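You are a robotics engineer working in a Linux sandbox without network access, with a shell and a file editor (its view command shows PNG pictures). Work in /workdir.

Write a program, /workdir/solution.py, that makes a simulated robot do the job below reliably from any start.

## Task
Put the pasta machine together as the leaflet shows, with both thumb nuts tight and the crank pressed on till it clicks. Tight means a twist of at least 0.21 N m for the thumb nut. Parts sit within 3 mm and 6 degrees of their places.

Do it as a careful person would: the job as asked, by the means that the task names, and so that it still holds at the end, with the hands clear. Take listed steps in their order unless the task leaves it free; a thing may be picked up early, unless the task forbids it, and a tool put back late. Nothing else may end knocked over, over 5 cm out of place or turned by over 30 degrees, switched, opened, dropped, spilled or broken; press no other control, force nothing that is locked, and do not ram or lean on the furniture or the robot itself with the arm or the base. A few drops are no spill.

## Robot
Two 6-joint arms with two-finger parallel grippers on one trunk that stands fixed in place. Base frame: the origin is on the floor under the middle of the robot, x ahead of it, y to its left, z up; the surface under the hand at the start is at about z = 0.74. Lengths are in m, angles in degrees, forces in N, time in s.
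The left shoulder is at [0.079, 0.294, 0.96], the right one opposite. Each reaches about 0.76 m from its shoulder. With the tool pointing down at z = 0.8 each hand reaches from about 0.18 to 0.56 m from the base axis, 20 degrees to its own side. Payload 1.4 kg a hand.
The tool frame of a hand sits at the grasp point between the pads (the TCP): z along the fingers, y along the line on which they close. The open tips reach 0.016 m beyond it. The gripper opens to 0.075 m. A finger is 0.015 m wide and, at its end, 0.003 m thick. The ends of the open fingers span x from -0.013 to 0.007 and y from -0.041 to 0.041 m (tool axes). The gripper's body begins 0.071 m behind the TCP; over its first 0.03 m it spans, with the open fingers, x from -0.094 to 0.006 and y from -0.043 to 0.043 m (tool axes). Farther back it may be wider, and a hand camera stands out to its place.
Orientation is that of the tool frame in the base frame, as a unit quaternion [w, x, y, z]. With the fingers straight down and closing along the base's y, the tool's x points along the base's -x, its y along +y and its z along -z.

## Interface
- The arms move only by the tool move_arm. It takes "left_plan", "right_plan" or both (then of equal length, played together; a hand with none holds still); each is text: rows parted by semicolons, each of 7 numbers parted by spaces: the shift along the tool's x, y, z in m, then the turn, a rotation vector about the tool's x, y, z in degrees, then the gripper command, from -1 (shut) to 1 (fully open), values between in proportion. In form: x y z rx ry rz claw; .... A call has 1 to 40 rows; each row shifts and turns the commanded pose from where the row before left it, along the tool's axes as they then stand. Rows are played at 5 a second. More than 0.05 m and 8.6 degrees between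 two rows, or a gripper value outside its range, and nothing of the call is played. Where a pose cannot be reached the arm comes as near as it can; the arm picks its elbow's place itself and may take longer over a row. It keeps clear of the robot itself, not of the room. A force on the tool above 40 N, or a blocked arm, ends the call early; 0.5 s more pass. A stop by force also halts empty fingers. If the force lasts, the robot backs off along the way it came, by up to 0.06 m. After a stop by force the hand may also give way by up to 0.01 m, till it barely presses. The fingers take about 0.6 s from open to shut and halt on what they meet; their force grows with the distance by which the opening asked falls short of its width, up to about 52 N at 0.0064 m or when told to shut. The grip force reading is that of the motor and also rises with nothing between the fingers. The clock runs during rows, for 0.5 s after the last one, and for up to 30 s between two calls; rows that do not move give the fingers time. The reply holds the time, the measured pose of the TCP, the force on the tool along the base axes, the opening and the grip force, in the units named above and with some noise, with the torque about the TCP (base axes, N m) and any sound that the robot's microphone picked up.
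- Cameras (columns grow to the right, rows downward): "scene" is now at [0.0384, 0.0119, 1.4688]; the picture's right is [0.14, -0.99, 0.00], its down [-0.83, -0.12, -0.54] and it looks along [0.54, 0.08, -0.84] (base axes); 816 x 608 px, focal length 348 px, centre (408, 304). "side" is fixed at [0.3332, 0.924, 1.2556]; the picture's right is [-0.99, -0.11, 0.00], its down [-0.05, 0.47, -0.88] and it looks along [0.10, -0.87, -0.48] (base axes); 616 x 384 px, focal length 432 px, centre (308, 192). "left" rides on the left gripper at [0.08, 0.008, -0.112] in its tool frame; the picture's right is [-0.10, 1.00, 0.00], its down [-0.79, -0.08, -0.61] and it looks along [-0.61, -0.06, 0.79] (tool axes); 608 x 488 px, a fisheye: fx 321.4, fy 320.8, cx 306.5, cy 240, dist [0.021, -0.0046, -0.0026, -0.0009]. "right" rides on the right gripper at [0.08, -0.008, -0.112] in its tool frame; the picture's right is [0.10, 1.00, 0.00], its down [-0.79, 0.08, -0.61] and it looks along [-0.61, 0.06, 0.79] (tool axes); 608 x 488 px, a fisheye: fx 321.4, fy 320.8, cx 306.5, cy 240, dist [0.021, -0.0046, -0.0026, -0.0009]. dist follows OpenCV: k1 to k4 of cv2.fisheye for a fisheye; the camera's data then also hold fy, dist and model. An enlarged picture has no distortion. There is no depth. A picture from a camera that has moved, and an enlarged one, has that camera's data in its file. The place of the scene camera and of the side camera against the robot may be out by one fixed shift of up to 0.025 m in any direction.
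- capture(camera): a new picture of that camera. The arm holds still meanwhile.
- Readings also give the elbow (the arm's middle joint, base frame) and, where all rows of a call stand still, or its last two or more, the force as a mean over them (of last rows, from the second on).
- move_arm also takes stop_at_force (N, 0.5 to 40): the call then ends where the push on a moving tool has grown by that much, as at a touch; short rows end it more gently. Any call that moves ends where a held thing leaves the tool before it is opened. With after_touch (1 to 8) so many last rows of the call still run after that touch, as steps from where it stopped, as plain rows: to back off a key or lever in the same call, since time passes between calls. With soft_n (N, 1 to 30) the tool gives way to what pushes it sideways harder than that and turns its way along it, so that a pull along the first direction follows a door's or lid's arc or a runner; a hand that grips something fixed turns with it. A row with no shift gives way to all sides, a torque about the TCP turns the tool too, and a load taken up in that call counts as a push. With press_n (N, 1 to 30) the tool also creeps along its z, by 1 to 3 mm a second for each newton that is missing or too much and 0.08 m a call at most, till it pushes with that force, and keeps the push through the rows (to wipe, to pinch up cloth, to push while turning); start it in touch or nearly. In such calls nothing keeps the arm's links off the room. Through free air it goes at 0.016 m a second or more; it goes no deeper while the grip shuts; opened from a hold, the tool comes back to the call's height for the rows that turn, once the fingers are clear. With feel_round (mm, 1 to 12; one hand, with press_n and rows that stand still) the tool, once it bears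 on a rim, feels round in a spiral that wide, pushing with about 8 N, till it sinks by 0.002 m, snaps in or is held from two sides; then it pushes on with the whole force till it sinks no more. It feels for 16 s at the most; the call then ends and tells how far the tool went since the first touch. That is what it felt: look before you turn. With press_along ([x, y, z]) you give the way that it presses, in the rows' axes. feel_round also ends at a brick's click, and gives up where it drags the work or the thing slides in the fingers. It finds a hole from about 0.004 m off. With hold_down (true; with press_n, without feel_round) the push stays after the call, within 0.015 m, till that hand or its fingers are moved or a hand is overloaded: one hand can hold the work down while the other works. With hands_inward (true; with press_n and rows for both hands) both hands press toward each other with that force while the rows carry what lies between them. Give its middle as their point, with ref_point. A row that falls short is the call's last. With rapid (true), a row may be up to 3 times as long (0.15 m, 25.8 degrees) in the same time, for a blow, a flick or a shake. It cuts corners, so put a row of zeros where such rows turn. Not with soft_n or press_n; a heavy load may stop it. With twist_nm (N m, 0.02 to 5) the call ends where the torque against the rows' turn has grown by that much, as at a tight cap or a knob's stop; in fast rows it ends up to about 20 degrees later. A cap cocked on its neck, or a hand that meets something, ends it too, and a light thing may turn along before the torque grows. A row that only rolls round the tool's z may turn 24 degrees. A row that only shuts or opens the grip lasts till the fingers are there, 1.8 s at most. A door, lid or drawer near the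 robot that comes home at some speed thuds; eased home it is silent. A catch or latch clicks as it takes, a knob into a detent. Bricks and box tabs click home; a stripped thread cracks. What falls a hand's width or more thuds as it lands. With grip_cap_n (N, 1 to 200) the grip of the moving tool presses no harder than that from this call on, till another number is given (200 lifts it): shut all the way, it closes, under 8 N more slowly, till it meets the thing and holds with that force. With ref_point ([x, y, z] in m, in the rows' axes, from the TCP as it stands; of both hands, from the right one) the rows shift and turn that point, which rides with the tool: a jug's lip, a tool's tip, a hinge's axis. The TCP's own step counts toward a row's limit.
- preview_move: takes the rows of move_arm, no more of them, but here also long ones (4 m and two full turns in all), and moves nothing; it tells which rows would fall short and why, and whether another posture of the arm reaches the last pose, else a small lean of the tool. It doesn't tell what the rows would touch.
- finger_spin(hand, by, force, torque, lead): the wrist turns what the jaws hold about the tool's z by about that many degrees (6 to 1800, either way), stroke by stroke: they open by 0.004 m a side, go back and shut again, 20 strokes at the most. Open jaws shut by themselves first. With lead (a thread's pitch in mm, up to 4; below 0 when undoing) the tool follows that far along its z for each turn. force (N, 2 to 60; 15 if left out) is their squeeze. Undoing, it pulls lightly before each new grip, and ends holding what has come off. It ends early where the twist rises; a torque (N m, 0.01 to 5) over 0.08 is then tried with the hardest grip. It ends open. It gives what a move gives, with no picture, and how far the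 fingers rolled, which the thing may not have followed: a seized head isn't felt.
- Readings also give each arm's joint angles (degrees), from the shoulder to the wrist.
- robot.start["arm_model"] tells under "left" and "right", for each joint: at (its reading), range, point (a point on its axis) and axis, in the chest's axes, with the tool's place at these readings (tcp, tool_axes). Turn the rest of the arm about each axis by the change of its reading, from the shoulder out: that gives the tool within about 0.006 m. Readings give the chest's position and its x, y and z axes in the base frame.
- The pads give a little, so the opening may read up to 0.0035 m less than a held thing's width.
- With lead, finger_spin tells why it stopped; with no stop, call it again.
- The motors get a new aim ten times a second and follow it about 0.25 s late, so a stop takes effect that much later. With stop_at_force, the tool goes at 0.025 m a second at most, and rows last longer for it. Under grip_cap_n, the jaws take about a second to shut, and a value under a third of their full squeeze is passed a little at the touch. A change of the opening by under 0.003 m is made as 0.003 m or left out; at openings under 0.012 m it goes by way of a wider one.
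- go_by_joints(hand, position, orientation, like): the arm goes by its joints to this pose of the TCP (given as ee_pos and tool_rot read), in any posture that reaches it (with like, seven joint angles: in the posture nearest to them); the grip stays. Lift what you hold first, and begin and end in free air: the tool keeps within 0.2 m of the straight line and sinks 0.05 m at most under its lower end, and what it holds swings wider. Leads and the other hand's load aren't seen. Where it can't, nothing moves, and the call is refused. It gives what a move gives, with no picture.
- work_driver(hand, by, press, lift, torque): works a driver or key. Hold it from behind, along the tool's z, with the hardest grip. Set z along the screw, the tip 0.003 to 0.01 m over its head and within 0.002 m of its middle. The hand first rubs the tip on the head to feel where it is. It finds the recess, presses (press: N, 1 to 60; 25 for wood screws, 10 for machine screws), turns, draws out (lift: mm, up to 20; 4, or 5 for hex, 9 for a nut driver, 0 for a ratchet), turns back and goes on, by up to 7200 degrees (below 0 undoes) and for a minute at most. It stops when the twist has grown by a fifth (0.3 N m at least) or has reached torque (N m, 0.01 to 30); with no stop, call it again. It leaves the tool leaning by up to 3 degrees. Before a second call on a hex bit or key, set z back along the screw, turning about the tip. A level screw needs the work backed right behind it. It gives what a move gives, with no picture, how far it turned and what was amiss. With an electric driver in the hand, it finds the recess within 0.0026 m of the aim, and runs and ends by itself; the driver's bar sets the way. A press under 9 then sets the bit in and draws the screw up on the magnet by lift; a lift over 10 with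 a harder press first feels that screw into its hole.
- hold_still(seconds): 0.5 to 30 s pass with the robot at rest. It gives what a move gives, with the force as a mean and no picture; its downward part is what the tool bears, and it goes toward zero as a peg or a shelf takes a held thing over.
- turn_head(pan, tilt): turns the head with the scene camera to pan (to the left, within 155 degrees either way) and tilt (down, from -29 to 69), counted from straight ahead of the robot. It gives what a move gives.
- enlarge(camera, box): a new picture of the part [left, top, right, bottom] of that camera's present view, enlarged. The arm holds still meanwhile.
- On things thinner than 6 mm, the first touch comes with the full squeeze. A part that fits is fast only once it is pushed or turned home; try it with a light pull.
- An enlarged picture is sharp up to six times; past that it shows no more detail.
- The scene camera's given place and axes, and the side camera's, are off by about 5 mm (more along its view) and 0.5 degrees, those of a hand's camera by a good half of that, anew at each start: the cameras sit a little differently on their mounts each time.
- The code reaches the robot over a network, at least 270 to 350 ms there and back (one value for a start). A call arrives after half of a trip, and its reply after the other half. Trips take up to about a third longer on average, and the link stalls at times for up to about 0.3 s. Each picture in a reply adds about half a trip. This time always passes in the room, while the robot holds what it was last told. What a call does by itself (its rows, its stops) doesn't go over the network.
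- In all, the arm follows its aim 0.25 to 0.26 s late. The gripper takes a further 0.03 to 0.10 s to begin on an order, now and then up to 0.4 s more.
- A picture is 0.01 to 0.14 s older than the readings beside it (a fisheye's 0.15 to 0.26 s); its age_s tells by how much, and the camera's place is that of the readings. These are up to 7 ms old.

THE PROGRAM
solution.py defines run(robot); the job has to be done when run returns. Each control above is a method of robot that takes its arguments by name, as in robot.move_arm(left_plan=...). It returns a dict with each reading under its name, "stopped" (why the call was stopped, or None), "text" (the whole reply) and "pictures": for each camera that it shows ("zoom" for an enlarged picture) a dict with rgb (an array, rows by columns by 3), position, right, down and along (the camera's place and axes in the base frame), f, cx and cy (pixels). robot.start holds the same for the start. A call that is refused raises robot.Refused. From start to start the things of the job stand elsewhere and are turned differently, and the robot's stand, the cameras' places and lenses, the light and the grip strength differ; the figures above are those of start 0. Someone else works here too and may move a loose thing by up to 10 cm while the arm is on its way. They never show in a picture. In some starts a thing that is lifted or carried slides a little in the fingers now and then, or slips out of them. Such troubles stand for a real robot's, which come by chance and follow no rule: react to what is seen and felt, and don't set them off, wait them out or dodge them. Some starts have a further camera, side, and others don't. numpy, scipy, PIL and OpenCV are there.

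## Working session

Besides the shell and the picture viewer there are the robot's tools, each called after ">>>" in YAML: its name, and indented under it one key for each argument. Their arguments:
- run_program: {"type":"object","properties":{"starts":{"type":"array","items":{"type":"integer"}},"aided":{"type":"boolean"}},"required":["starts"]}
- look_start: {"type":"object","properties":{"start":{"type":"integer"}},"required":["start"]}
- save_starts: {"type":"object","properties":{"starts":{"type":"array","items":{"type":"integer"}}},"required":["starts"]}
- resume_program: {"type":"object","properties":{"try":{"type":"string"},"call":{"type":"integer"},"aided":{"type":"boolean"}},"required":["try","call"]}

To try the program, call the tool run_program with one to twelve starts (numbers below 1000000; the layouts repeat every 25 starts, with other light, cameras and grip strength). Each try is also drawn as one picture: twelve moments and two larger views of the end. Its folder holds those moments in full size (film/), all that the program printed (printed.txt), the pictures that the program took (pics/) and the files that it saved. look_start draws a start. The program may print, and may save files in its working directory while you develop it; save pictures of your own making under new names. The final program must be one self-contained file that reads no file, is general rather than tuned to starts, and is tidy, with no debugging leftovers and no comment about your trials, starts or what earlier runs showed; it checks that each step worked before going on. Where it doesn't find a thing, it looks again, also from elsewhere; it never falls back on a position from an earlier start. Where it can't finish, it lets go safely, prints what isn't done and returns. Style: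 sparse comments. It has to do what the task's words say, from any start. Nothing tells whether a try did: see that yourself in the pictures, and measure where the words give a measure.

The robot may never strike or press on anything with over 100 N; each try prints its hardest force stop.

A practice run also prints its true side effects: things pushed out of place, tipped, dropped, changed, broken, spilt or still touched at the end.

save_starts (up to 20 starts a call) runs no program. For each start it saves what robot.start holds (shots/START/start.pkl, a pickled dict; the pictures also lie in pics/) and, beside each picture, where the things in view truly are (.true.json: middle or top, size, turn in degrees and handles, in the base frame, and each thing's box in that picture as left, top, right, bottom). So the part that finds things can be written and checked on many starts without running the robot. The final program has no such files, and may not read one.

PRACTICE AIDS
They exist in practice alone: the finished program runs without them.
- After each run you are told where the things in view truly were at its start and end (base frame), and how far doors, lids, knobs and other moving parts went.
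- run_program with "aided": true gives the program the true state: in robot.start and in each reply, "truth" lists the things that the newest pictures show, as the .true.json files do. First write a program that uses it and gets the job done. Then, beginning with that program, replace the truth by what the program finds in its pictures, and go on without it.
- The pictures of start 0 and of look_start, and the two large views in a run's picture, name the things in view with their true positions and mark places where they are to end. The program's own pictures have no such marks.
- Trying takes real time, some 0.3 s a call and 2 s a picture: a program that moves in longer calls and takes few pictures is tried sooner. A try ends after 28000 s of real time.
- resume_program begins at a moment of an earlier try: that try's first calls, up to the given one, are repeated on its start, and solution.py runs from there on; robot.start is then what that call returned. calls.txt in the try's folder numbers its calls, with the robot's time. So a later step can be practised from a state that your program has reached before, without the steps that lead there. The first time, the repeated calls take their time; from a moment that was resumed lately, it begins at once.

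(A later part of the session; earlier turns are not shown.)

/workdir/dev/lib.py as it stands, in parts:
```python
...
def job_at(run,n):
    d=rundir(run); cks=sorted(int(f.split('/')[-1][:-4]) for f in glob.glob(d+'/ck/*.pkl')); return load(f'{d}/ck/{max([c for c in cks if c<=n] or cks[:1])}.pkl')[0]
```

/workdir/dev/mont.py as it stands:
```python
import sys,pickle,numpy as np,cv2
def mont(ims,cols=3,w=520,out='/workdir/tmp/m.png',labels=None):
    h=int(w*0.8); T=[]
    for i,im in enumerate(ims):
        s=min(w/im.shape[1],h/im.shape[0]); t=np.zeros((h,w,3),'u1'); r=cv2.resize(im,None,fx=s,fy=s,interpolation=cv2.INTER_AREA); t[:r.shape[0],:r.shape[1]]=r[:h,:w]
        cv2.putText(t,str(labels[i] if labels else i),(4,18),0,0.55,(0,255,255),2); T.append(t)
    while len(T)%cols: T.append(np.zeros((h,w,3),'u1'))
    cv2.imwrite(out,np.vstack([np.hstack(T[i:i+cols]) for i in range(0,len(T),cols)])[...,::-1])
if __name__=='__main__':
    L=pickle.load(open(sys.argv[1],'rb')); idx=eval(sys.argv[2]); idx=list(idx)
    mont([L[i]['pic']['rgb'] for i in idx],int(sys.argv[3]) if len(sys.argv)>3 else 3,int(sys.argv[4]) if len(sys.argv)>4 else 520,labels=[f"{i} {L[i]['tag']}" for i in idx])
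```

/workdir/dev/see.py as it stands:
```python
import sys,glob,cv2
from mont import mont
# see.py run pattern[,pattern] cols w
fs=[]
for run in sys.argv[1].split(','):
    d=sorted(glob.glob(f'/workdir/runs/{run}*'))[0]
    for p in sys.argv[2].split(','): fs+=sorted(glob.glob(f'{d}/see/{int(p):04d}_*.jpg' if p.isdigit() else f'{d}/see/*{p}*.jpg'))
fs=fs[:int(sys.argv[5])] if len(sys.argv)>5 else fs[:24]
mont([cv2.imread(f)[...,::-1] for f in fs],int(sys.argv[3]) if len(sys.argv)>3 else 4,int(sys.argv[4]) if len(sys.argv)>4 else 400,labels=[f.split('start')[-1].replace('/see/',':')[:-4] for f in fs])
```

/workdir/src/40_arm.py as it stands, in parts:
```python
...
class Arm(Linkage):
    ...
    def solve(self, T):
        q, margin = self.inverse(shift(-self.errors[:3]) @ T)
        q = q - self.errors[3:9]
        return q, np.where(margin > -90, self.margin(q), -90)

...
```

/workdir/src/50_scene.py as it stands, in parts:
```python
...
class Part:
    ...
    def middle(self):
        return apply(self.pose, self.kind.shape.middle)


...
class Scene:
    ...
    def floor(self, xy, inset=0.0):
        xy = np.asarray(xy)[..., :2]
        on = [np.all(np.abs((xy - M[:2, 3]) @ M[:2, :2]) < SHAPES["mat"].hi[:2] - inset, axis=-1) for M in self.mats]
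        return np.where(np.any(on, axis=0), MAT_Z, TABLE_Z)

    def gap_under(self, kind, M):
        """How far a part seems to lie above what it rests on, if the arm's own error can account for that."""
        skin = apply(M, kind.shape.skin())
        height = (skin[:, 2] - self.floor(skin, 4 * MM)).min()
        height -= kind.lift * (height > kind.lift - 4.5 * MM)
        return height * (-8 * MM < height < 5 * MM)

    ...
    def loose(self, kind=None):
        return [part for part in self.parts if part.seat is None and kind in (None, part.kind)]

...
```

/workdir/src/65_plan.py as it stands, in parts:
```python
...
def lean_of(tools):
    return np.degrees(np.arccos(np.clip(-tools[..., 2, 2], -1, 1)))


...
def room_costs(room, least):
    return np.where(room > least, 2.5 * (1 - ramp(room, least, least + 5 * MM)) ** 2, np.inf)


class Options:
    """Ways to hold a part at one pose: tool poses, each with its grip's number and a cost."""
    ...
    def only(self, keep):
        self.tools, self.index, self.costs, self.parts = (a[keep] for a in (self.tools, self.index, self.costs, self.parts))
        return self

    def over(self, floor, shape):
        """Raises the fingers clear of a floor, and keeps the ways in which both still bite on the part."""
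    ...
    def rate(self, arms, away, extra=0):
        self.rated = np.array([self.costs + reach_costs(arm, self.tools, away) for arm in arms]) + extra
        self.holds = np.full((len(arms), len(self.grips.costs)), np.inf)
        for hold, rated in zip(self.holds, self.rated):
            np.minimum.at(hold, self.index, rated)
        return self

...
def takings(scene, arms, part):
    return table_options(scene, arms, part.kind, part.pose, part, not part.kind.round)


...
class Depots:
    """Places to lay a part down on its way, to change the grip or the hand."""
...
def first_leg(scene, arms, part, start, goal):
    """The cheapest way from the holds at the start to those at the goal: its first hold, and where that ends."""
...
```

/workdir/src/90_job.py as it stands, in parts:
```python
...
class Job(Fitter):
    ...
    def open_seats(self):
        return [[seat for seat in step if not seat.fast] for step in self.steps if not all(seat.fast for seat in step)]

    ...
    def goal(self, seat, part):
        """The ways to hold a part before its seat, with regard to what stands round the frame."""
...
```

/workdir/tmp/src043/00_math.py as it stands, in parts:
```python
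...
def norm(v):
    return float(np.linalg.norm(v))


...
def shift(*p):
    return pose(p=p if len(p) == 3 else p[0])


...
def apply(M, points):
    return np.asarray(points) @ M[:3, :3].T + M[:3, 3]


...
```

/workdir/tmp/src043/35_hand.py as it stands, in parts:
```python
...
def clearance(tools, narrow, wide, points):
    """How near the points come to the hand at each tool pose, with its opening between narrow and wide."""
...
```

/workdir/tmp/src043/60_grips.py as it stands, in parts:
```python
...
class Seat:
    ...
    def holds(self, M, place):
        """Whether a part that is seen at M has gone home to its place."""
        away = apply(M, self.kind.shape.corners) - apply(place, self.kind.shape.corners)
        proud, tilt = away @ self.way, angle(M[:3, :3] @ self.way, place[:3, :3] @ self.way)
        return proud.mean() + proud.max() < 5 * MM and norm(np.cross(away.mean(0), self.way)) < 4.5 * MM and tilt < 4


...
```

```bash
cd /workdir/dev; rm -f ../tmp/m.png; python3 see.py 044_start105 "326,387,334,911" 2 800; ls ../tmp/m.png
```

```text
../tmp/m.png
```

View /workdir/tmp/m.png

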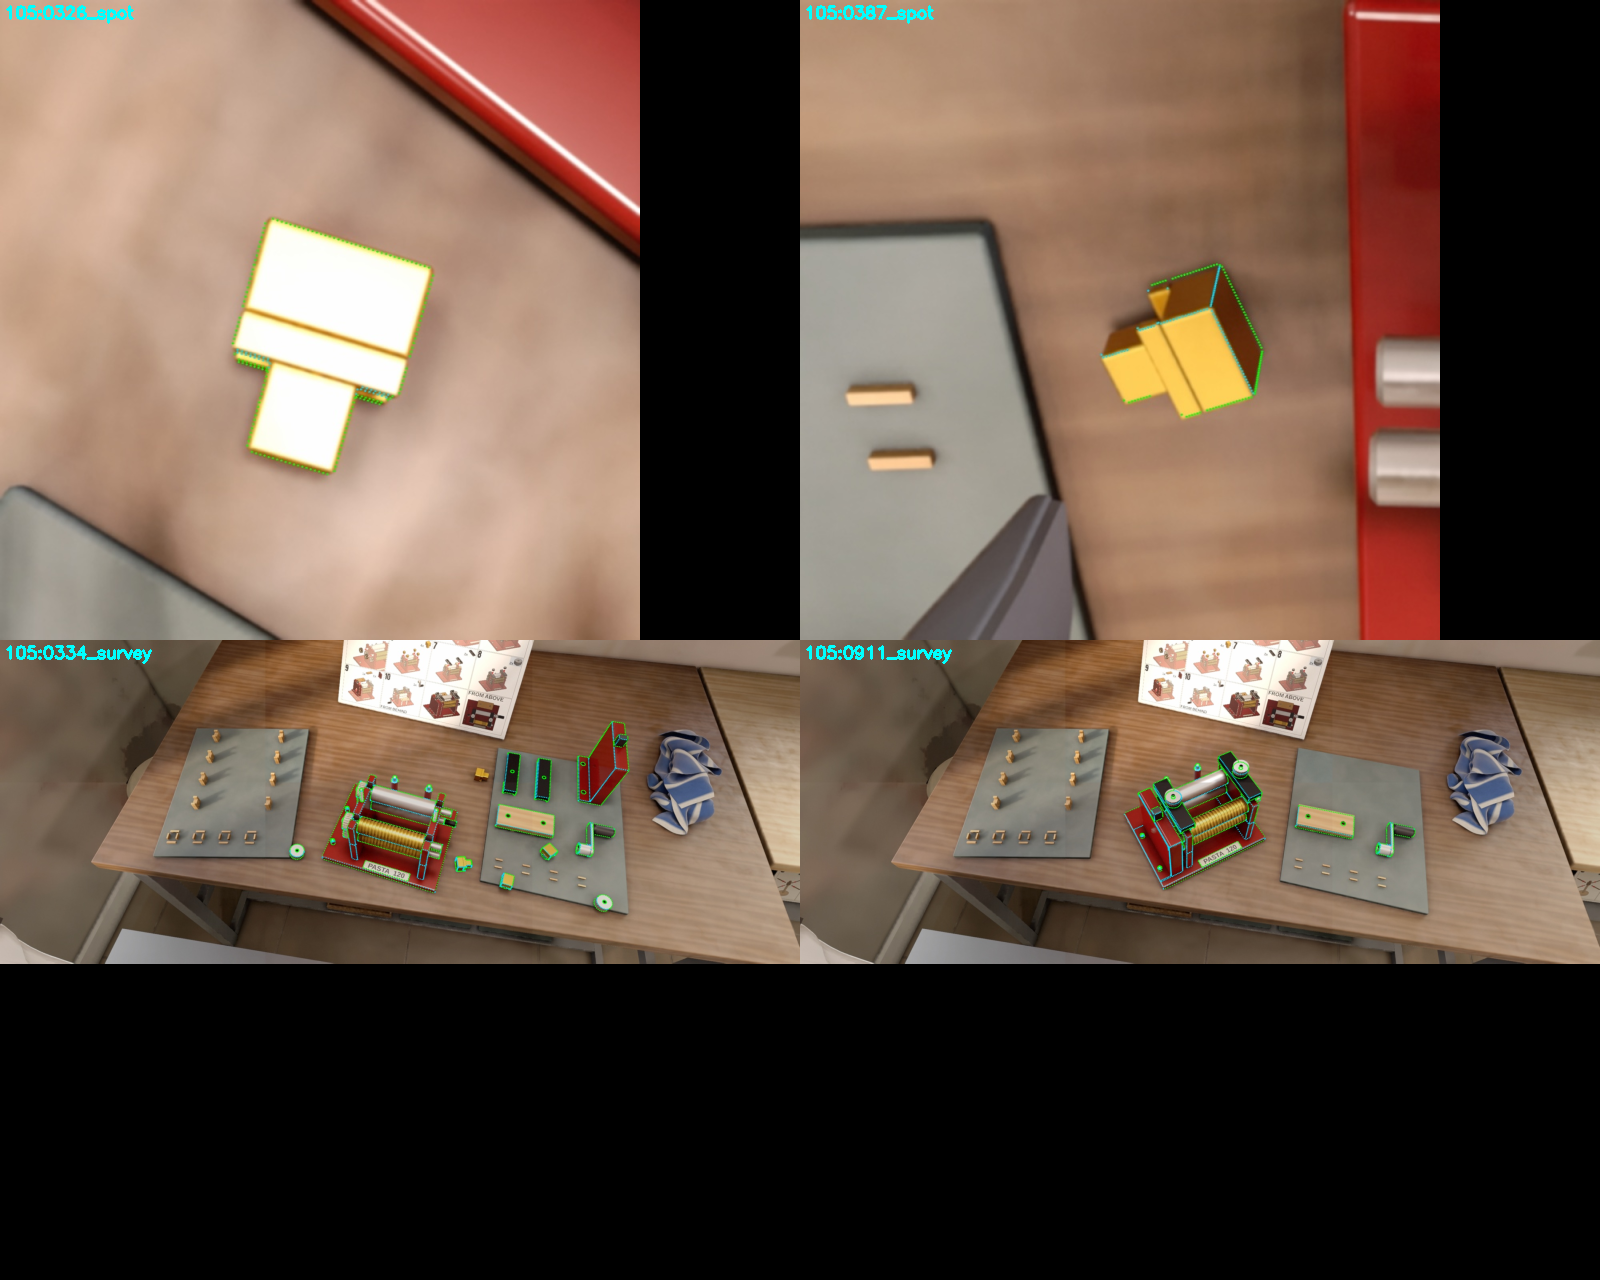

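```bash
cd /workdir; cat > /tmp/a.py <<'E'
from lib import *
for n in (385,911):
    job=job_at('044_start105',n); sc=job.scene; arms=job.arms
    seats=job.open_seats()[0]; print(n,[s.label for s in seats if s.part is None])
    for part in sc.loose():
        goals=[(s,job.goal(s,part)) for s in seats if s.kind is part.kind and s.part is None]
        if not goals: continue
        st=takings(sc,arms,part)
        print(part.kind.name,part.middle,'start',st.holds.min(1),[np.isfinite(h).sum() for h in st.holds],'goal',[(g.holds.min(1),[np.isfinite(h).sum() for h in g.holds]) for _,g in goals])
        t=time.time(); d=Depots(sc,arms,part); print(' depots',len(d.poses),time.time()-t)
        both=np.isfinite(d.holds).any(2); print(' L,R,both',both.sum(0),both.all(1).sum())
        P=np.array(d.poses); 
        if len(P): print(np.unique(np.round(P[:,:2,3],2),axis=0).T)
        print(first_leg(sc,arms,part,st.holds,np.min([g.holds for _,g in goals],0)))
E
./py /tmp/a.py; cat src/60_grips.py
```

```text
385 ['front gear side block', 'back gear side block']
block [ 0.404  -0.0803  0.7492] start [inf inf] [np.int64(0), np.int64(0)] goal [(array([0.8054, 2.1263]), [np.int64(30), np.int64(22)]), (array([1.1871, 3.1089]), [np.int64(27), np.int64(11)])]
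 depots 1152 1.9925105571746826
 L,R,both [550 317] 66
[[ 0.36  0.37  0.39  0.39  0.4   0.4   0.41  0.42  0.42  0.42  0.42  0.43  0.43  0.43  0.43  0.43  0.44  0.44  0.44  0.45  0.45  0.45  0.45  0.46  0.46  0.46  0.46
   0.47  0.48  0.52  0.52  0.53  0.54  0.55  0.55  0.56  0.56  0.57  0.57  0.57  0.58  0.58  0.58  0.59  0.59  0.6   0.6   0.62  0.62  0.63  0.63  0.63  0.63  0.63
   0.63  0.63  0.63  0.63  0.63  0.64  0.64  0.64  0.64  0.64  0.64  0.64  0.64  0.64  0.64  0.64  0.64  0.64  0.65  0.65  0.65  0.65  0.65  0.65  0.65  0.68  0.68
   0.68  0.68  0.68  0.68  0.69  0.69  0.69  0.69  0.69  0.69  0.69  0.69  0.69  0.69  0.69  0.69  0.69  0.69  0.69  0.69  0.69  0.69  0.7   0.7   0.7   0.7   0.7
   0.7   0.7   0.7   0.7   0.7   0.7   0.7   0.7   0.7   0.7   0.7   0.71  0.71  0.71  0.71  0.71  0.71  0.71]
 [ 0.57  0.57 -0.43 -0.42 -0.43 -0.42 -0.42 -0.43 -0.35 -0.34  0.31 -0.36 -0.35 -0.34  0.31  0.32 -0.18  0.39  0.58 -0.18 -0.17 -0.16  0.39 -0.43 -0.17 -0.16  0.39
  -0.43  0.58  0.39  0.4   0.4   0.24 -0.3  -0.29 -0.29  0.46 -0.09 -0.08  0.46 -0.08 -0.07  0.23  0.41  0.42  0.41  0.42 -0.03  0.41 -0.03 -0.02  0.05  0.12  0.15
   0.16  0.17  0.18  0.41  0.47 -0.03 -0.02  0.05  0.06  0.07  0.08  0.12  0.13  0.15  0.16  0.17  0.46  0.47 -0.04  0.06  0.07  0.08  0.09  0.12  0.14 -0.08 -0.06
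   0.    0.01  0.02  0.03 -0.09 -0.08 -0.07 -0.06  0.01  0.02  0.03  0.11  0.12  0.13  0.14  0.17  0.19  0.2   0.21  0.22  0.23  0.58 -0.09 -0.08  0.02  0.09  0.11
   0.12  0.13  0.14  0.16  0.19  0.2   0.21  0.22  0.23  0.24  0.58  0.08  0.11  0.12  0.15  0.24  0.5   0.54]]
Leg(cost=np.float64(inf), hold=(np.int64(0), np.int64(0)), depot=None)
block [ 0.404  -0.0803  0.7492] start [inf inf] [np.int64(0), np.int64(0)] goal [(array([0.8054, 2.1263]), [np.int64(30), np.int64(22)]), (array([1.1871, 3.1089]), [np.int64(27), np.int64(11)])]
 depots 1152 1.8970568180084229
 L,R,both [550 317] 66
[[ 0.36  0.37  0.39  0.39  0.4   0.4   0.41  0.42  0.42  0.42  0.42  0.43  0.43  0.43  0.43  0.43  0.44  0.44  0.44  0.45  0.45  0.45  0.45  0.46  0.46  0.46  0.46
   0.47  0.48  0.52  0.52  0.53  0.54  0.55  0.55  0.56  0.56  0.57  0.57  0.57  0.58  0.58  0.58  0.59  0.59  0.6   0.6   0.62  0.62  0.63  0.63  0.63  0.63  0.63
   0.63  0.63  0.63  0.63  0.63  0.64  0.64  0.64  0.64  0.64  0.64  0.64  0.64  0.64  0.64  0.64  0.64  0.64  0.65  0.65  0.65  0.65  0.65  0.65  0.65  0.68  0.68
   0.68  0.68  0.68  0.68  0.69  0.69  0.69  0.69  0.69  0.69  0.69  0.69  0.69  0.69  0.69  0.69  0.69  0.69  0.69  0.69  0.69  0.69  0.7   0.7   0.7   0.7   0.7
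   0.7   0.7   0.7   0.7   0.7   0.7   0.7   0.7   0.7   0.7   0.7   0.71  0.71  0.71  0.71  0.71  0.71  0.71]
 [ 0.57  0.57 -0.43 -0.42 -0.43 -0.42 -0.42 -0.43 -0.35 -0.34  0.31 -0.36 -0.35 -0.34  0.31  0.32 -0.18  0.39  0.58 -0.18 -0.17 -0.16  0.39 -0.43 -0.17 -0.16  0.39
  -0.43  0.58  0.39  0.4   0.4   0.24 -0.3  -0.29 -0.29  0.46 -0.09 -0.08  0.46 -0.08 -0.07  0.23  0.41  0.42  0.41  0.42 -0.03  0.41 -0.03 -0.02  0.05  0.12  0.15
   0.16  0.17  0.18  0.41  0.47 -0.03 -0.02  0.05  0.06  0.07  0.08  0.12  0.13  0.15  0.16  0.17  0.46  0.47 -0.04  0.06  0.07  0.08  0.09  0.12  0.14 -0.08 -0.06
   0.    0.01  0.02  0.03 -0.09 -0.08 -0.07 -0.06  0.01  0.02  0.03  0.11  0.12  0.13  0.14  0.17  0.19  0.2   0.21  0.22  0.23  0.58 -0.09 -0.08  0.02  0.09  0.11
   0.12  0.13  0.14  0.16  0.19  0.2   0.21  0.22  0.23  0.24  0.58  0.08  0.11  0.12  0.15  0.24  0.5   0.54]]
Leg(cost=np.float64(inf), hold=(np.int64(0), np.int64(0)), depot=None)
911 ['feed table']
feed table [ 0.5119 -0.1957  0.7614] start [inf  0.] [np.int64(0), np.int64(60)] goal [(array([1.2292,    inf]), [np.int64(10), np.int64(0)])]
 depots 73 0.27231431007385254
 L,R,both [31 28] 0
[[ 0.44  0.46  0.47  0.49  0.5   0.51  0.52  0.53  0.53  0.53  0.56  0.58  0.59  0.6   0.61  0.61  0.61  0.61  0.61  0.61  0.61  0.61  0.62  0.62  0.62  0.62  0.62
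   0.62  0.62  0.64  0.64  0.64  0.66  0.66  0.66  0.66  0.66  0.67  0.67  0.67  0.67  0.68  0.68  0.68  0.7   0.7   0.7   0.7   0.71]
 [ 0.4   0.43  0.4   0.41  0.41 -0.2   0.43  0.41  0.43  0.44  0.43  0.43  0.43  0.43 -0.32 -0.31 -0.29 -0.28 -0.27 -0.21  0.43  0.44 -0.37 -0.31 -0.29 -0.28 -0.23
  -0.21  0.44 -0.23 -0.22 -0.21 -0.09 -0.08  0.14  0.16  0.17 -0.09 -0.07  0.13  0.16 -0.07  0.14  0.16 -0.07  0.13  0.2   0.21  0.05]]
Leg(cost=np.float64(inf), hold=(np.int64(0), np.int64(0)), depot=None)
# ---------------------------------------------------------------- ways to hold a part, and its seats

TAKE_GAP, FREE_GAP = 10 * MM, 6 * MM


def grips_at(point, closing, width, leans, depths, cost=0.0, both=False, aside=0, down=-Z):
    """Tool poses round a point (mm) that come from above, leaning about the line on which they close."""
    for y, lean, (depth, extra) in itertools.product((closing, -closing)[:1 + both], leans, depths.items()):
        z = turn(y, lean)[:3, :3] @ down
        R = np.c_[np.cross(y, z), y, z]
        yield pose(R, (np.array(point) - R @ (aside, 0, depth)) * MM), width * MM, cost + extra


def grip_options(name):
    leans, round_leans = range(-45, 46, 15), range(0, 360, 15)
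    if "roller" in name:
        return [grips_at((s, 0, 0), Y, 30.4, leans, {6: 0, 11: 0.4}, (s / 20) ** 2, name == "drive roller")
                for s in range(-32, 33, 8)]
    if name == "gear":
        return [grips_at((0, 0, 0), Y, 31, range(-90, 91, 15), {11: 0, 8: 0.3}, aside=aside, cost=cost)
                for aside, cost in ((2, 0), (-1, 0.5))]
    if name == "block":
        depths = {9: 0, 12: 0.2, 14: 0.8}
        return [grips_at((0, 0, 6), Y, 22, round_leans, depths), grips_at((0, 0, 5), X, 19, round_leans, depths, 0.5)]
    if name == "keeper":
        return [*(grips_at((0, s, 4), X, 27, leans, {11: 0, 13: 0.5}, abs(s) / 30, down=down)
                  for s in range(-36, 37, 12) for down in (-Z, Z)),
                *(grips_at((12, s, 3), Z, 14, leans, {6: 0, 10: 0.5}, abs(s) / 30, True, down=-X) for s in range(-36, 37, 18))]
    if name == "nut":
        return [grips_at((0, 0, 10.8), Y, 27, round_leans, {10: 0, 13: 0.5})]
    if name == "feed table":
        return [grips_at((s, 0, 6), Y, 48.2, leans, {10: 0, 13: 0.5}, abs(s) / 30) for s in range(-40, 41, 20)]
    if name == "guard":
        return [*(grips_at((9, 0, 133), closing, width, range(-60, 61, 15), {8: 0, 11: 0.5}, both=True)
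                  for closing, width in ((Y, 13.4), (X, 17))),
                *(grips_at((-13, y, 3), Z, 6, range(-30, 31, 15), {8: 2}, abs(y) / 30, True, down=X) for y in (-52, -22, 0, 22, 52)),
                *(grips_at((15, 60.6 * s, z), Y, 4, range(-45, 46, 15), {10: 4}, abs(z - 60) / 30, True, down=-X)
                  for s in SIDES for z in (20, 60, 95))]
    return [((turn(X, side, np.array([0, 0, -THROW * MM])) @ G, width, cost)
             for side in (-90, 90) for G, width, cost in grips_at((s, 0, -THROW), Y, 21.4, leans, {8: 0}, abs(s - 42) / 10, True))
            for s in (36, 42, 48)]


class Grips:
    """All grips of a kind, as tool poses in the part's axes."""

    def __init__(self, kind):
        tools, widths, costs = map(np.array, zip(*itertools.chain(*grip_options(kind.name))))
        free = clearance(tools, widths + 3 * MM, widths + TAKE_GAP, kind.shape.skin(2 * MM)) > 0.5 * MM
        self.tools, self.widths, self.costs = tools[free], widths[free], costs[free]


GRIPS = {name: Grips(KINDS[name]) for name in PARTS}


class Seat:
    """A place in the frame. The part comes from the direction way, first can touch at the distance entry,
    and at the distance stop goes on only by turning or pressing."""

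    def __init__(self, name, label, place, way, entry, stop=0.0):
        self.kind, self.label, self.pose = KINDS[name], label, shift(np.array(place) * MM)
        self.way, self.entry, self.stop = way, entry * MM, stop * MM
        self.side_step = -0.025 * X * (name == "guard")
        self.run_up = way * (self.entry + 0.014) + 6 * MM * Z + self.side_step
        self.part, self.fast = None, False
        self.turns = spin(0, np.arange(0, 360, 15)) if name == "crank" else self.kind.turns

    def back(self, distance):
        return shift(self.way * distance) @ self.pose

    def holds(self, M, place):
        """Whether a part that is seen at M has gone home to its place."""
        away = apply(M, self.kind.shape.corners) - apply(place, self.kind.shape.corners)
        proud, tilt = away @ self.way, angle(M[:3, :3] @ self.way, place[:3, :3] @ self.way)
        return proud.mean() + proud.max() < 5 * MM and norm(np.cross(away.mean(0), self.way)) < 4.5 * MM and tilt < 4


def leaflet_steps():
    """The seats in the leaflet's order; within a step the order is free."""
    slots, plates = list(zip(("front", "back"), SLOTS)), list(zip(("gear side", "crank side"), PLATES))
    steps = []
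    for level, z, names in (("lower", LOW_AXLE, ("grooved roller", "drive roller")),
                            ("upper", HIGH_AXLE, ("grooved roller", "smooth roller"))):
        steps.append([Seat(name, f"{level} {slot} roller", (15, y, z), Z, PLATE_TOP + 15.2 - z)
                      for name, (slot, y) in zip(names, slots)])
        steps.append([Seat("gear", f"{level} {slot} gear", (-64.7, y, z), -X, 18) for slot, y in slots])
    return steps + [
        [Seat("block", f"{slot} {side} block", (x, y, 134), Z, 15) for side, x in plates for slot, y in slots],
        [Seat("keeper", f"{side} keeper", (x, MID_Y, 146), Z, 20) for side, x in plates],
        [Seat("nut", f"{side} nut", (x, MID_Y, 155.6), Z, 10, 6) for side, x in plates],
        [Seat("feed table", "feed table", (15, 78, 82), Z, 10), Seat("guard", "guard", (-91.8, MID_Y, 12), Z, 12.8)],
        [Seat("crank", "crank", (99, SLOTS[1], LOW_AXLE), X, 19.5, 7.5)]]
```

```bash
cd /workdir; cat src/25_search.py
```

```text
# ---------------------------------------------------------------- searching a picture

def covered(view, bodies, margin=0):
    mask = np.zeros(view.image.shape[:2], np.uint8)
    for shape, M in bodies:
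        for solid in shape.solids:
            corners = view.pixels(apply(M, list(itertools.product(*zip(solid.lo - margin, solid.hi + margin)))))
            if np.abs(corners).max() < 2e4:
                cv2.fillConvexPoly(mask, cv2.convexHull(np.round(corners).astype(np.int32)), 1)
    return mask


def on_a_line(field, peak, size):
    """Whether a peak of a field is only a bit of some long edge."""
    reach = spin(2, np.arange(180))[:, None, :2, 0] * np.linspace(-2.5, 2.5, 30)[:, None] * size
    x, y = np.clip(np.int32(peak + reach), 0, np.array(field.shape[::-1]) - 1).T
    return field[y, x].min(0).max() > 0.4 * field[peak[::-1]]


def seeds(view, kind, region, floor, known):
    """The pixels within a region of the table that look most like a part of this kind, the likeliest first."""
    size = kind.shape.size
    ring = view.pixels(np.c_[region, np.full(len(region), MAT_Z)])
    scale = view.scale(view.on_plane(np.array(view.image.shape[1::-1]) / 2, MAT_Z)[0])
    level = max(0, int(round(np.log2(size * scale / 45))))
    small, width = view.halved(level), size * scale / 2 ** level
    free = cv2.fillPoly(np.zeros(small.image.shape[:2], np.uint8), [np.int32(ring.clip(-2e4, 2e4) / 2 ** level)], 1)
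    free = np.float32(free > covered(small, known, MM))
    like, girth, logs = small.like(kind.colour), kind.girth * width / size, np.log(small.image + 20)
    coloured = cv2.GaussianBlur(like * free, (0, 0), girth / 3) - 0.8 * cv2.GaussianBlur(like, (0, 0), girth)
    ground = np.log(cv2.medianBlur(np.uint8(small.image), 2 * int(1.5 * girth) + 1) + np.float32(20))
    odd = cv2.GaussianBlur(np.float32(ramp(np.abs(logs - ground).max(2), 0.1, 0.3)) * free, (0, 0), girth / 3)
    free *= 1 - 0.8 * ramp(cv2.GaussianBlur(small.like(CLOTH), (0, 0), girth / 2), 0.05, 0.25)
    fields = [field * free for field in (coloured * (0.3 + odd), odd * (0.3 + cv2.GaussianBlur(like, (0, 0), girth / 3)))]
    whole = [field.copy() for field in fields]
    pixels = np.stack(np.meshgrid(*(np.arange(0, n, 4) for n in free.shape[::-1])), -1)
    mats = np.float32(floor(small.on_plane(pixels.reshape(-1, 2), MAT_Z)) > np.full(pixels[..., 0].size, TABLE_Z))
    mats = cv2.resize(mats.reshape(pixels.shape[:2]), free.shape[::-1])
    odd = np.float32(ramp(np.abs(logs - np.median(logs[mats > 0.5], 0)).max(2), 0.08, 0.25)) if mats.max() > 0.5 else mats
    fields.append(cv2.GaussianBlur(odd * free * cv2.erode(mats, np.ones((7, 7))), (0, 0), girth / 2))
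    for i in itertools.islice(itertools.cycle(range(3)), 200):
        _, value, _, peak = cv2.minMaxLoc(fields[i])
        lined = i < 2 and on_a_line(whole[i], peak, width)
        for field in fields[:2 if lined else 3]:
            cv2.circle(field, peak, int(girth) + 1, 0, -1)
        if value > 0.02 and not lined:
            yield np.array(peak) * 2.0 ** level


def lying(kind, R, xy, floor):
    """The pose of a part that lies turned by R with its middle over xy; floor gives the height under points."""
    skin = apply(R, kind.shape.skin(kind.shape.size / 12) - kind.shape.middle)
    return shift(*xy, kind.lift + np.max(floor(xy + 0.8 * skin[:, :2]) - skin[:, 2])) @ R @ shift(-kind.shape.middle)


def lying_at(view, kind, R, pixel, floor):
    M = lying(kind, R, view.on_plane(pixel, MAT_Z + kind.girth / 2)[0, :2], floor)
    return lying(kind, R, view.on_plane(pixel, apply(M, kind.shape.middle)[2])[0, :2], floor)


def agreement(view, shape, M, others):
    """How much of a shape shows, and how well the colours there suit its materials and differ from those round it."""
    points, middle = apply(M, shape.skin(shape.size / 16)), apply(M, shape.middle)
    pixels = view.pixels(points + 0.1 * (middle - points))
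    pixels = pixels[view.shows(pixels)]
    _, _, material, owner = trace([(shape, M), *others], view.pose[:3, 3], view.rays(pixels))
    mine = (owner == 0) & (material != HOLE)
    shown = ramp(mine.sum() / len(points), 0.3, 0.75)
    if not shown:
        return 0.0
    colours, material = view.colours(pixels[mine]) / view.white, material[mine]
    rim = outline(view, shape, M)
    outside = np.vstack([rim.pixels + side * rim.normals * 3 * MM * view.scale(middle) for side in SIDES])
    outside = outside[trace([(shape, M)], view.pose[:3, 3], view.rays(outside))[3] < 0][::2]
    if not len(outside):
        return 0.0
    apart = np.abs(np.log(colours[::2, None] + 0.2) - np.log(view.colours(outside) / view.white + 0.2)).max(2)
    distinct = ramp(np.mean(ramp(np.percentile(apart, 25, axis=1), 0.04, 0.14)), 0.1, 0.55)
    suited = np.mean([max(likeness(colours[material == m], m, view.glare).mean(), (0.7 if view.glare else 0.3) * (m in (*SHINY, WOOD)))
                      for m in set(material)])
    return float(shown * (0.2 + 0.8 * distinct * suited))


def plausibility(shape, M):
    """Any dark strip looks like an overturned keeper."""
    return 0.85 if shape is SHAPES["keeper"] and M[2, 2] < 0.5 else 1


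def merit_of(view, shape, found, others):
    return found.all_round * agreement(view, shape, found.pose, others) * plausibility(shape, found.pose)


def distance_to(bodies, points):
    return min(shape.distance(apply(inv(M), points)).min() for shape, M in bodies)


def overlaps(shape, M, bodies):
    skin = apply(M, shape.skin())
    depths = (-other.distance(apply(inv(N), skin)) for other, N in bodies)
    return any(np.mean(depth > -0.5 * MM) > 0.15 or np.mean(depth > 3 * MM) > 0.03 for depth in depths)


def identify(view, kind, pixel, floor, others, tilt=8, slanted=False, rise=3):
    """The pose that best explains the picture round a pixel, with its merit."""
    shape, trials = kind.shape, []
    view, ray = view.cropped(pixel, 1.1 * shape.size * view.scale(view.on_plane(pixel, MAT_Z)[0]) + 20), view.rays(pixel)
    pixel = view.pixels(view.pose[:3, 3] + ray)[0]
    near = [(s, M) for s, M in others if norm(view.pixels(apply(M, s.middle))[0] - pixel)
            < 0.6 * (s.size + shape.size) * view.scale(apply(M, s.middle))]
    for R in kind.slants(300) if slanted else kind.attitudes(6 if shape.size > 4 * kind.girth else 12):
        M, score = slide(view, shape, lying_at(view, kind, R, pixel, floor), 0.35 * shape.size, near)
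        trials.append((score, R, M))
    trials.sort(key=lambda trial: -trial[0])
    trials = trials[:12] if slanted else trials[:3] + [
        t for rest in kind.rests for t in [t for t in trials if angle(t[1][2, :3], rest[2, :3]) < 1][:1 + view.glare]]
    best = (0.0, None)
    for _, R, M in {trial[0]: trial for trial in trials}.values():
        M = lying_at(view, kind, R, view.pixels(apply(M, shape.middle))[0], floor)
        found = fit(view, shape, M, (30, 30, rise, tilt, tilt, 15), near, blur=shape.size / 35, finest=shape.size / 300)
        merit = merit_of(view, shape, found, near)
        if merit > best[0] and not overlaps(shape, shift(4 * MM * Z) @ found.pose, near):
            best = (merit, found.pose)
    return best


def flaws(view, kind, machine, others):
    """The pixels at which the machine's bodies look most as if a part of this kind lay on them."""
    scale = view.scale(machine[0][1][:3, 3])
    level = max(0, int(round(np.log2(kind.girth * scale / 10))))
    small, girth = view.halved(level), kind.girth * scale / 2 ** level
    where, field = np.nonzero(covered(small, machine)), np.zeros(small.image.shape[:2], np.float32)
    material = trace(machine + others, view.pose[:3, 3], small.rays(np.c_[where[::-1]]))[2]
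    like, red = small.like(kind.colour)[where], small.like(RED)[where]
    field[where] = np.where(material == RED, (1 - red) * (0.4 + 0.6 * like), like * ~np.isin(material, (kind.colour, OTHER)) / 2)
    field = cv2.GaussianBlur(field, (0, 0), girth / 3)
    for _ in range(3):
        _, value, _, peak = cv2.minMaxLoc(field)
        cv2.circle(field, peak, int(1.5 * girth), 0, -1)
        if value > 0.15:
            yield np.array(peak) * 2.0 ** level


def perched(view, kind, machine, others):
    """The best pose in which a part may have come to rest on the machine, with its merit."""
    best = (0.0, None)
    for pixel in itertools.takewhile(lambda _: best[0] < 0.5, flaws(view, kind, machine, others)):
        for height, slanted in itertools.product((12, 45, 80, 115, 145), (False, True)):
            floor, rise = TABLE_Z + height * MM - kind.lift, 3 if height == 12 else 20
            merit, M = identify(view, kind, pixel, lambda xy: floor, machine + others, 15, slanted, rise)
            if merit > best[0]:
                merit *= 1 - ramp(distance_to(machine, apply(M, kind.shape.skin())), 2 * MM, 15 * MM)
                best = max(best, (merit, M), key=lambda entry: entry[0])
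    return best


def mistaken(view, kind, merit, M, floor, others):
    """Whether what looks like a gear is rather a nut, or the other way round."""
    rival = KINDS.get({"gear": "nut", "nut": "gear"}.get(kind.name))
    return bool(rival) and identify(view, rival, view.pixels(apply(M, kind.shape.middle))[0], floor, others)[0] > merit + 0.03


def seen_again(view, shape, M, known):
    """The merit of a pose that a part had before, and its pose now: the same one if it seems not to have moved."""
    again = refine(view, shape, M, (2, 2, 1, 2, 2, 2), known, 4 * MM)
    moved = np.linalg.norm(apply(again.pose, shape.corners) - apply(M, shape.corners), axis=1).max()
    merit = merit_of(view, shape, again, known)
    return (merit + 0.08, M) if moved < 5 * MM and merit > 0.17 else (merit, again.pose)


def search(view, kind, count, region, floor, known, tilt=8, hints=(), trust=lambda M: 1):
    """Poses for parts of a kind, the best first, each with its merit; hints are poses that they had before."""
    shape, found = kind.shape, [seen_again(view, kind.shape, M, known) for M in hints]

    def distinct():
        kept = []
        for merit, M in sorted(((merit * trust(M), M) for merit, M in found if merit > 0), key=lambda f: -f[0]):
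            middle = apply(M, shape.middle)
            apart = [np.cross(apply(N, shape.middle) - middle, unit(middle - view.pose[:3, 3])) for _, N in kept]
            if all(norm(v) > 0.55 * kind.girth for v in apart) and not overlaps(shape, M, [(shape, N) for _, N in kept]):
                kept.append((merit, M))
        return kept

    for pixel in itertools.islice(seeds(view, kind, region, floor, known), 6 * count + 15):
        sure = [(shape, M) for merit, M in distinct() if merit > 0.45]
        if len(sure) >= count:
            break
        if trace(sure, view.pose[:3, 3], view.rays(pixel))[3][0] < 0:
            merit, M = identify(view, kind, pixel, floor, known, tilt)
            found += [] if 0.15 < merit < 0.45 and mistaken(view, kind, merit, M, floor, known) else [(merit, M)]
    return distinct()


def plan_view(view, centre, half, grain, hidden):
    """Points of a grid on the mats' level, the colour at each, and whether it can be seen."""
    axis = np.arange(-half, half, grain)
    points = np.stack(np.meshgrid(centre[0] + axis, centre[1] + axis, [MAT_Z]), -1)[:, :, 0]
    pixels = view.pixels(points.reshape(-1, 3)).reshape(*points.shape[:2], 2)
    blocked = cv2.remap(covered(view, hidden), pixels.astype(np.float32), None, cv2.INTER_NEAREST)
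    return points, view.colours(pixels), view.shows(pixels) & (blocked == 0)


def mat_colour(view, centre, hidden):
    """The mats are the least red stretch of the table."""
    _, colours, seen = plan_view(view, centre, 0.5, 0.01, hidden)
    colours = colours[seen] + 3
    colours = colours[np.abs(np.log(colours[:, 1] / np.median(colours[:, 1])) - 0.1) < 0.5]
    order = np.argsort(colours[:, 0] * np.maximum(1, colours[:, 2] / colours[:, 1]) ** 3 / colours[:, 1])
    return np.float32(np.median(colours[order[:len(order) // 12]], 0) - 3)


def find_mats(view, centre, hidden):
    grain, shape = 4 * MM, SHAPES["mat"]
    points, colours, seen = plan_view(view, centre, 0.75, grain, hidden)
    like = np.float32(np.where(seen, likeness(colours / view.white, MAT), 0.4))
    offsets = np.stack(np.meshgrid(*[np.arange(-62, 63) * grain] * 2), -1)
    scores = []
    for yaw in range(0, 180, 3):
        out = (np.abs(offsets @ turn(Z, yaw)[:2, :2]) - shape.hi[:2]).max(-1)
        inside, rim, band = out < 0, (out < 0) & (out > -0.016), (out > 0) & (out < 0.016)
        scores.append(cv2.filter2D(like, -1, np.float32(inside / inside.sum() + rim / rim.sum() - 2 * band / band.sum())))
    best, mats = np.max(scores, 0) * (np.linalg.norm(points[..., :2] - centre, axis=-1) < 0.55), []
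    for _ in range(2):
        peak = np.unravel_index(best.argmax(), best.shape)
        M = pose(turn(Z, 3 * np.argmax([s[peak] for s in scores])), (*points[peak][:2], TABLE_Z))
        mats.append((float(best[peak]), fit(view, shape, M, (4, 4, 2, 0.5, 0.5, 2), hidden, blur=4 * MM).pose))
        best[np.linalg.norm(points - points[peak], axis=-1) < 0.3] = 0
    return mats
```

```bash
cd /workdir; cat > /tmp/a.py <<'E'
from lib import *
def stages(sc,arms,part,grip=None):
    kind,M=part.kind,part.pose
    under=sc.gap_under(kind,M); o=Options(kind,M,kind.turns,not kind.round)
    def rep(l): print('  ',l,len(o.index),(o.index==grip).sum(),end=';')
    rep('all'); o.over(lambda p: sc.floor(p)+under,kind.shape); rep('over')
    o.only(np.any([a.solve(o.tools)[1]>2 for a in arms],0)); rep('reach')
    points=sc.points(apply(M,kind.shape.middle),part)
    for away, back, extra, least in ((0, 0, 0, 1.5), (0, 1, 1, 4), (0, 0.6, 0, 3), (0.35, 0, 0, 1.5), (1, 0, 0, 1.5)):
        tools = shift(away * LIFT * Z) @ o.tools @ shift(-back * STAND_OFF * Z)
        room = clearance(tools, o.widths, np.minimum(o.widths + TAKE_GAP + extra, FULL_GAP), points)
        print(' best room',np.round(room.max(initial=-1)/MM,1),end='')
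        o.add(np.minimum(room_costs(room, least * MM) / (1 + 3 * bool(away or back)), 3 if away else np.inf)); rep((away,back))
    o.rate(arms,LIFT*Z); print('\n',np.isfinite(o.rated).sum(1), lean_of(o.tools).round(), o.index)
for n in (322,334):
    job=job_at('044_start105',n); sc=job.scene
    part=min(sc.loose(KINDS['block']),key=lambda p:norm(p.middle[:2]-[.404,-.08])); print(n,part.middle,len(sc.loose(KINDS['block'])))
    sc.parts=[p for p in sc.parts if p is part or norm(p.middle-part.middle)>.003]
    stages(sc,job.arms,part,25)
E
./py /tmp/a.py; grep -h -B4 "lies otherwise" runs/04[134]*/log.txt | grep -E "plan|spot|SETBACK" | cut -c1-130 | head -90
```

```text
322 [ 0.4047 -0.08    0.7496] 4
   all 810 15;   over 469 15;   reach 424 11; best room 19.2   (0, 0) 21 3; best room 29.5   (0, 1) 20 3; best room 29.0   (0, 0.6) 20 3; best room 20.1   (0.35, 0) 20 3; best room 23.3   (1, 0) 20 3;
 [ 2 20] [29. 29. 29. 18. 18. 18. 19. 19. 18. 18. 18. 31. 31. 31. 31. 45. 31. 31. 31. 45.] [24 25 26 21 22 23 15 16 21 22 23 25 24 25 26 47 48 49 50 47]
334 [ 0.404  -0.0803  0.7492] 4
   all 810 15;   over 477 10;   reach 434 7; best room 10.0   (0, 0) 23 0; best room 29.0   (0, 1) 23 0; best room 29.0   (0, 0.6) 23 0; best room 16.0   (0.35, 0) 23 0; best room 24.3   (1, 0) 23 0;
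 [ 3 23] [31. 16. 18. 18. 18. 18. 18. 18. 17. 17. 17. 18. 18. 18. 32. 32. 32. 32. 32. 32. 32. 32. 32.] [26 23 21 22 23 21 22 23 15 16 17 21 22 23 49 50 26 48 49 50 48 49 50]
668 plan crank side nut [0.28 -0.07 0.75] 1.07 (0 0) False
671 SEE spot nut 0.60 0.29 [8.74 2.25 6.34] 75.64
671 SETBACK the nut lies otherwise than planned for
685 plan crank side nut [0.28 -0.07 0.75] 1.86 (0 2) False
688 SEE spot nut 0.59 0.33 [2.81 1.39 3.22] 54.20
688 SETBACK the nut lies otherwise than planned for
1053 plan crank [0.42 -0.26 0.76] 5.69 (1 7) False
1057 SEE spot crank 0.30 0.49 [-7.20 -2.67 -3.46] 5.55
1057 SETBACK the crank lies otherwise than planned for
343 plan front crank side block [0.45 -0.05 0.75] 2.47 (1 138) False
346 SEE spot block 0.68 0.70 [23.44 -0.79 0.60] 5.40
346 SETBACK the block lies otherwise than planned for
561 plan gear side keeper [0.49 -0.08 0.76] 4.78 (0 86) False
565 SEE spot keeper 0.31 0.49 [11.76 0.77 4.78] 7.70
565 SETBACK the keeper lies otherwise than planned for
1081 plan gear side keeper [0.30 0.58 0.75] 2.96 (0 4) False
1084 SEE spot keeper 0.27 0.35 [12.19 -31.80 -1.41] 7.21
1084 SETBACK the keeper lies otherwise than planned for
933 plan crank [0.37 -0.21 0.76] 4.77 (1 7) False
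936 SEE spot crank 0.30 0.52 [-8.98 -2.74 -3.80] 6.35
936 SETBACK the crank lies otherwise than planned for
319 plan front gear side block [0.45 -0.06 0.75] 19.54 (1 94) True
322 SEE spot block 0.32 0.12 [-6.75 37.68 -2.13] 163.33
322 SETBACK the block lies otherwise than planned for
635 plan gear side nut [0.41 0.21 0.76] 7.05 (0 5) False
640 SEE spot nut 0.50 0.33 [-1.61 -2.35 -6.01] 59.21
640 SETBACK the nut lies otherwise than planned for
458 plan back gear side block [0.18 -0.35 0.75] 20.68 (1 25) True
462 SEE spot block 0.51 0.68 [-10.75 2.85 2.32] 1.88
462 SETBACK the block lies otherwise than planned for
322 plan front gear side block [0.40 -0.08 0.75] 18.66 (1 25) True
326 SEE spot block 0.53 0.70 [-0.69 -0.34 -0.50] 1.86
326 SETBACK the block lies otherwise than planned for
526 SEE spot block 0.43 0.48 [0.45 -2.88 4.31] 1.34
526 plan front gear side block [0.52 -0.04 0.76] 21.87 (1 14) True
529 SEE spot block 0.65 0.67 [-3.06 3.49 -2.92] 1.74
529 SETBACK the block lies otherwise than planned for
615 plan back gear side block [0.42 -0.29 0.76] 9.60 (0 11) False
620 SEE spot block 0.86 0.89 [0.14 2.76 4.39] 7.28
620 SETBACK the block lies otherwise than planned for
629 plan back gear side block [0.42 -0.29 0.76] 11.33 (1 65) False
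632 SEE spot block 0.61 0.80 [-3.09 1.02 -1.92] 6.09
632 SETBACK the block lies otherwise than planned for
882 plan crank side nut [0.33 -0.41 0.75] 1.44 (1 46) False
885 SEE spot nut 0.63 0.45 [-1.82 -1.81 -1.06] 50.97
885 SETBACK the nut lies otherwise than planned for
331 SEE spot drive roller 0.10 0.24 [0.67 13.11 1.28] 1.83
331 plan lower back roller [0.32 -0.08 0.84] 10.83 (0 120) True
333 SEE spot drive roller 0.48 0.63 [11.47 -8.18 -21.02] 9.91
333 SETBACK the drive roller lies otherwise than planned for
394 plan upper back gear [0.31 -0.22 0.77] 3.92 (1 12) False
397 SEE spot gear 0.62 0.45 [11.11 4.76 1.47] 25.44
397 SETBACK the gear lies otherwise than planned for
408 plan upper back gear [0.31 -0.22 0.77] 9.92 (1 12) False
411 SEE spot gear 0.61 0.44 [10.80 4.71 1.59] 24.69
411 SETBACK the gear lies otherwise than planned for
422 plan upper back gear [0.31 -0.22 0.77] 15.92 (1 12) False
425 SEE spot gear 0.61 0.45 [10.53 5.16 1.01] 25.16
425 SETBACK the gear lies otherwise than planned for
436 plan upper back gear [0.31 -0.22 0.77] 21.92 (1 12) False
439 SEE spot gear 0.61 0.45 [10.76 4.73 1.65] 24.60
439 SETBACK the gear lies otherwise than planned for
686 plan back gear side block [0.45 -0.39 0.75] 27.57 (1 18) True
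689 SEE spot block 0.44 0.40 [-2.78 0.30 1.65] 89.14
689 SETBACK the block lies otherwise than planned for
1138 SEE spot nut 0.59 0.63 [-0.32 0.04 1.14] 5.99
1138 plan gear side nut [0.39 -0.05 0.75] 0.94 (1 0) False
1141 SEE spot nut 0.37 0.48 [0.10 6.64 0.93] 29.36
1141 SETBACK the nut lies otherwise than planned for
1172 plan gear side nut [0.40 -0.05 0.75] 45.09 (0 31) True
1177 SEE spot nut 0.61 0.43 [-2.67 -0.33 -1.32] 165.61
1177 SETBACK the nut lies otherwise than planned for
405 plan upper back gear [0.32 -0.02 0.77] 42.63 (1 12) True
408 SEE spot gear 0.61 0.35 [5.45 7.28 2.65] 23.01
408 SETBACK the gear lies otherwise than planned for
562 plan upper back gear [0.32 0.03 0.78] 41.25 (1 12) True
567 SEE spot gear 0.36 0.31 [12.08 -24.47 -16.89] 19.47
567 SETBACK the gear lies otherwise than planned for
```

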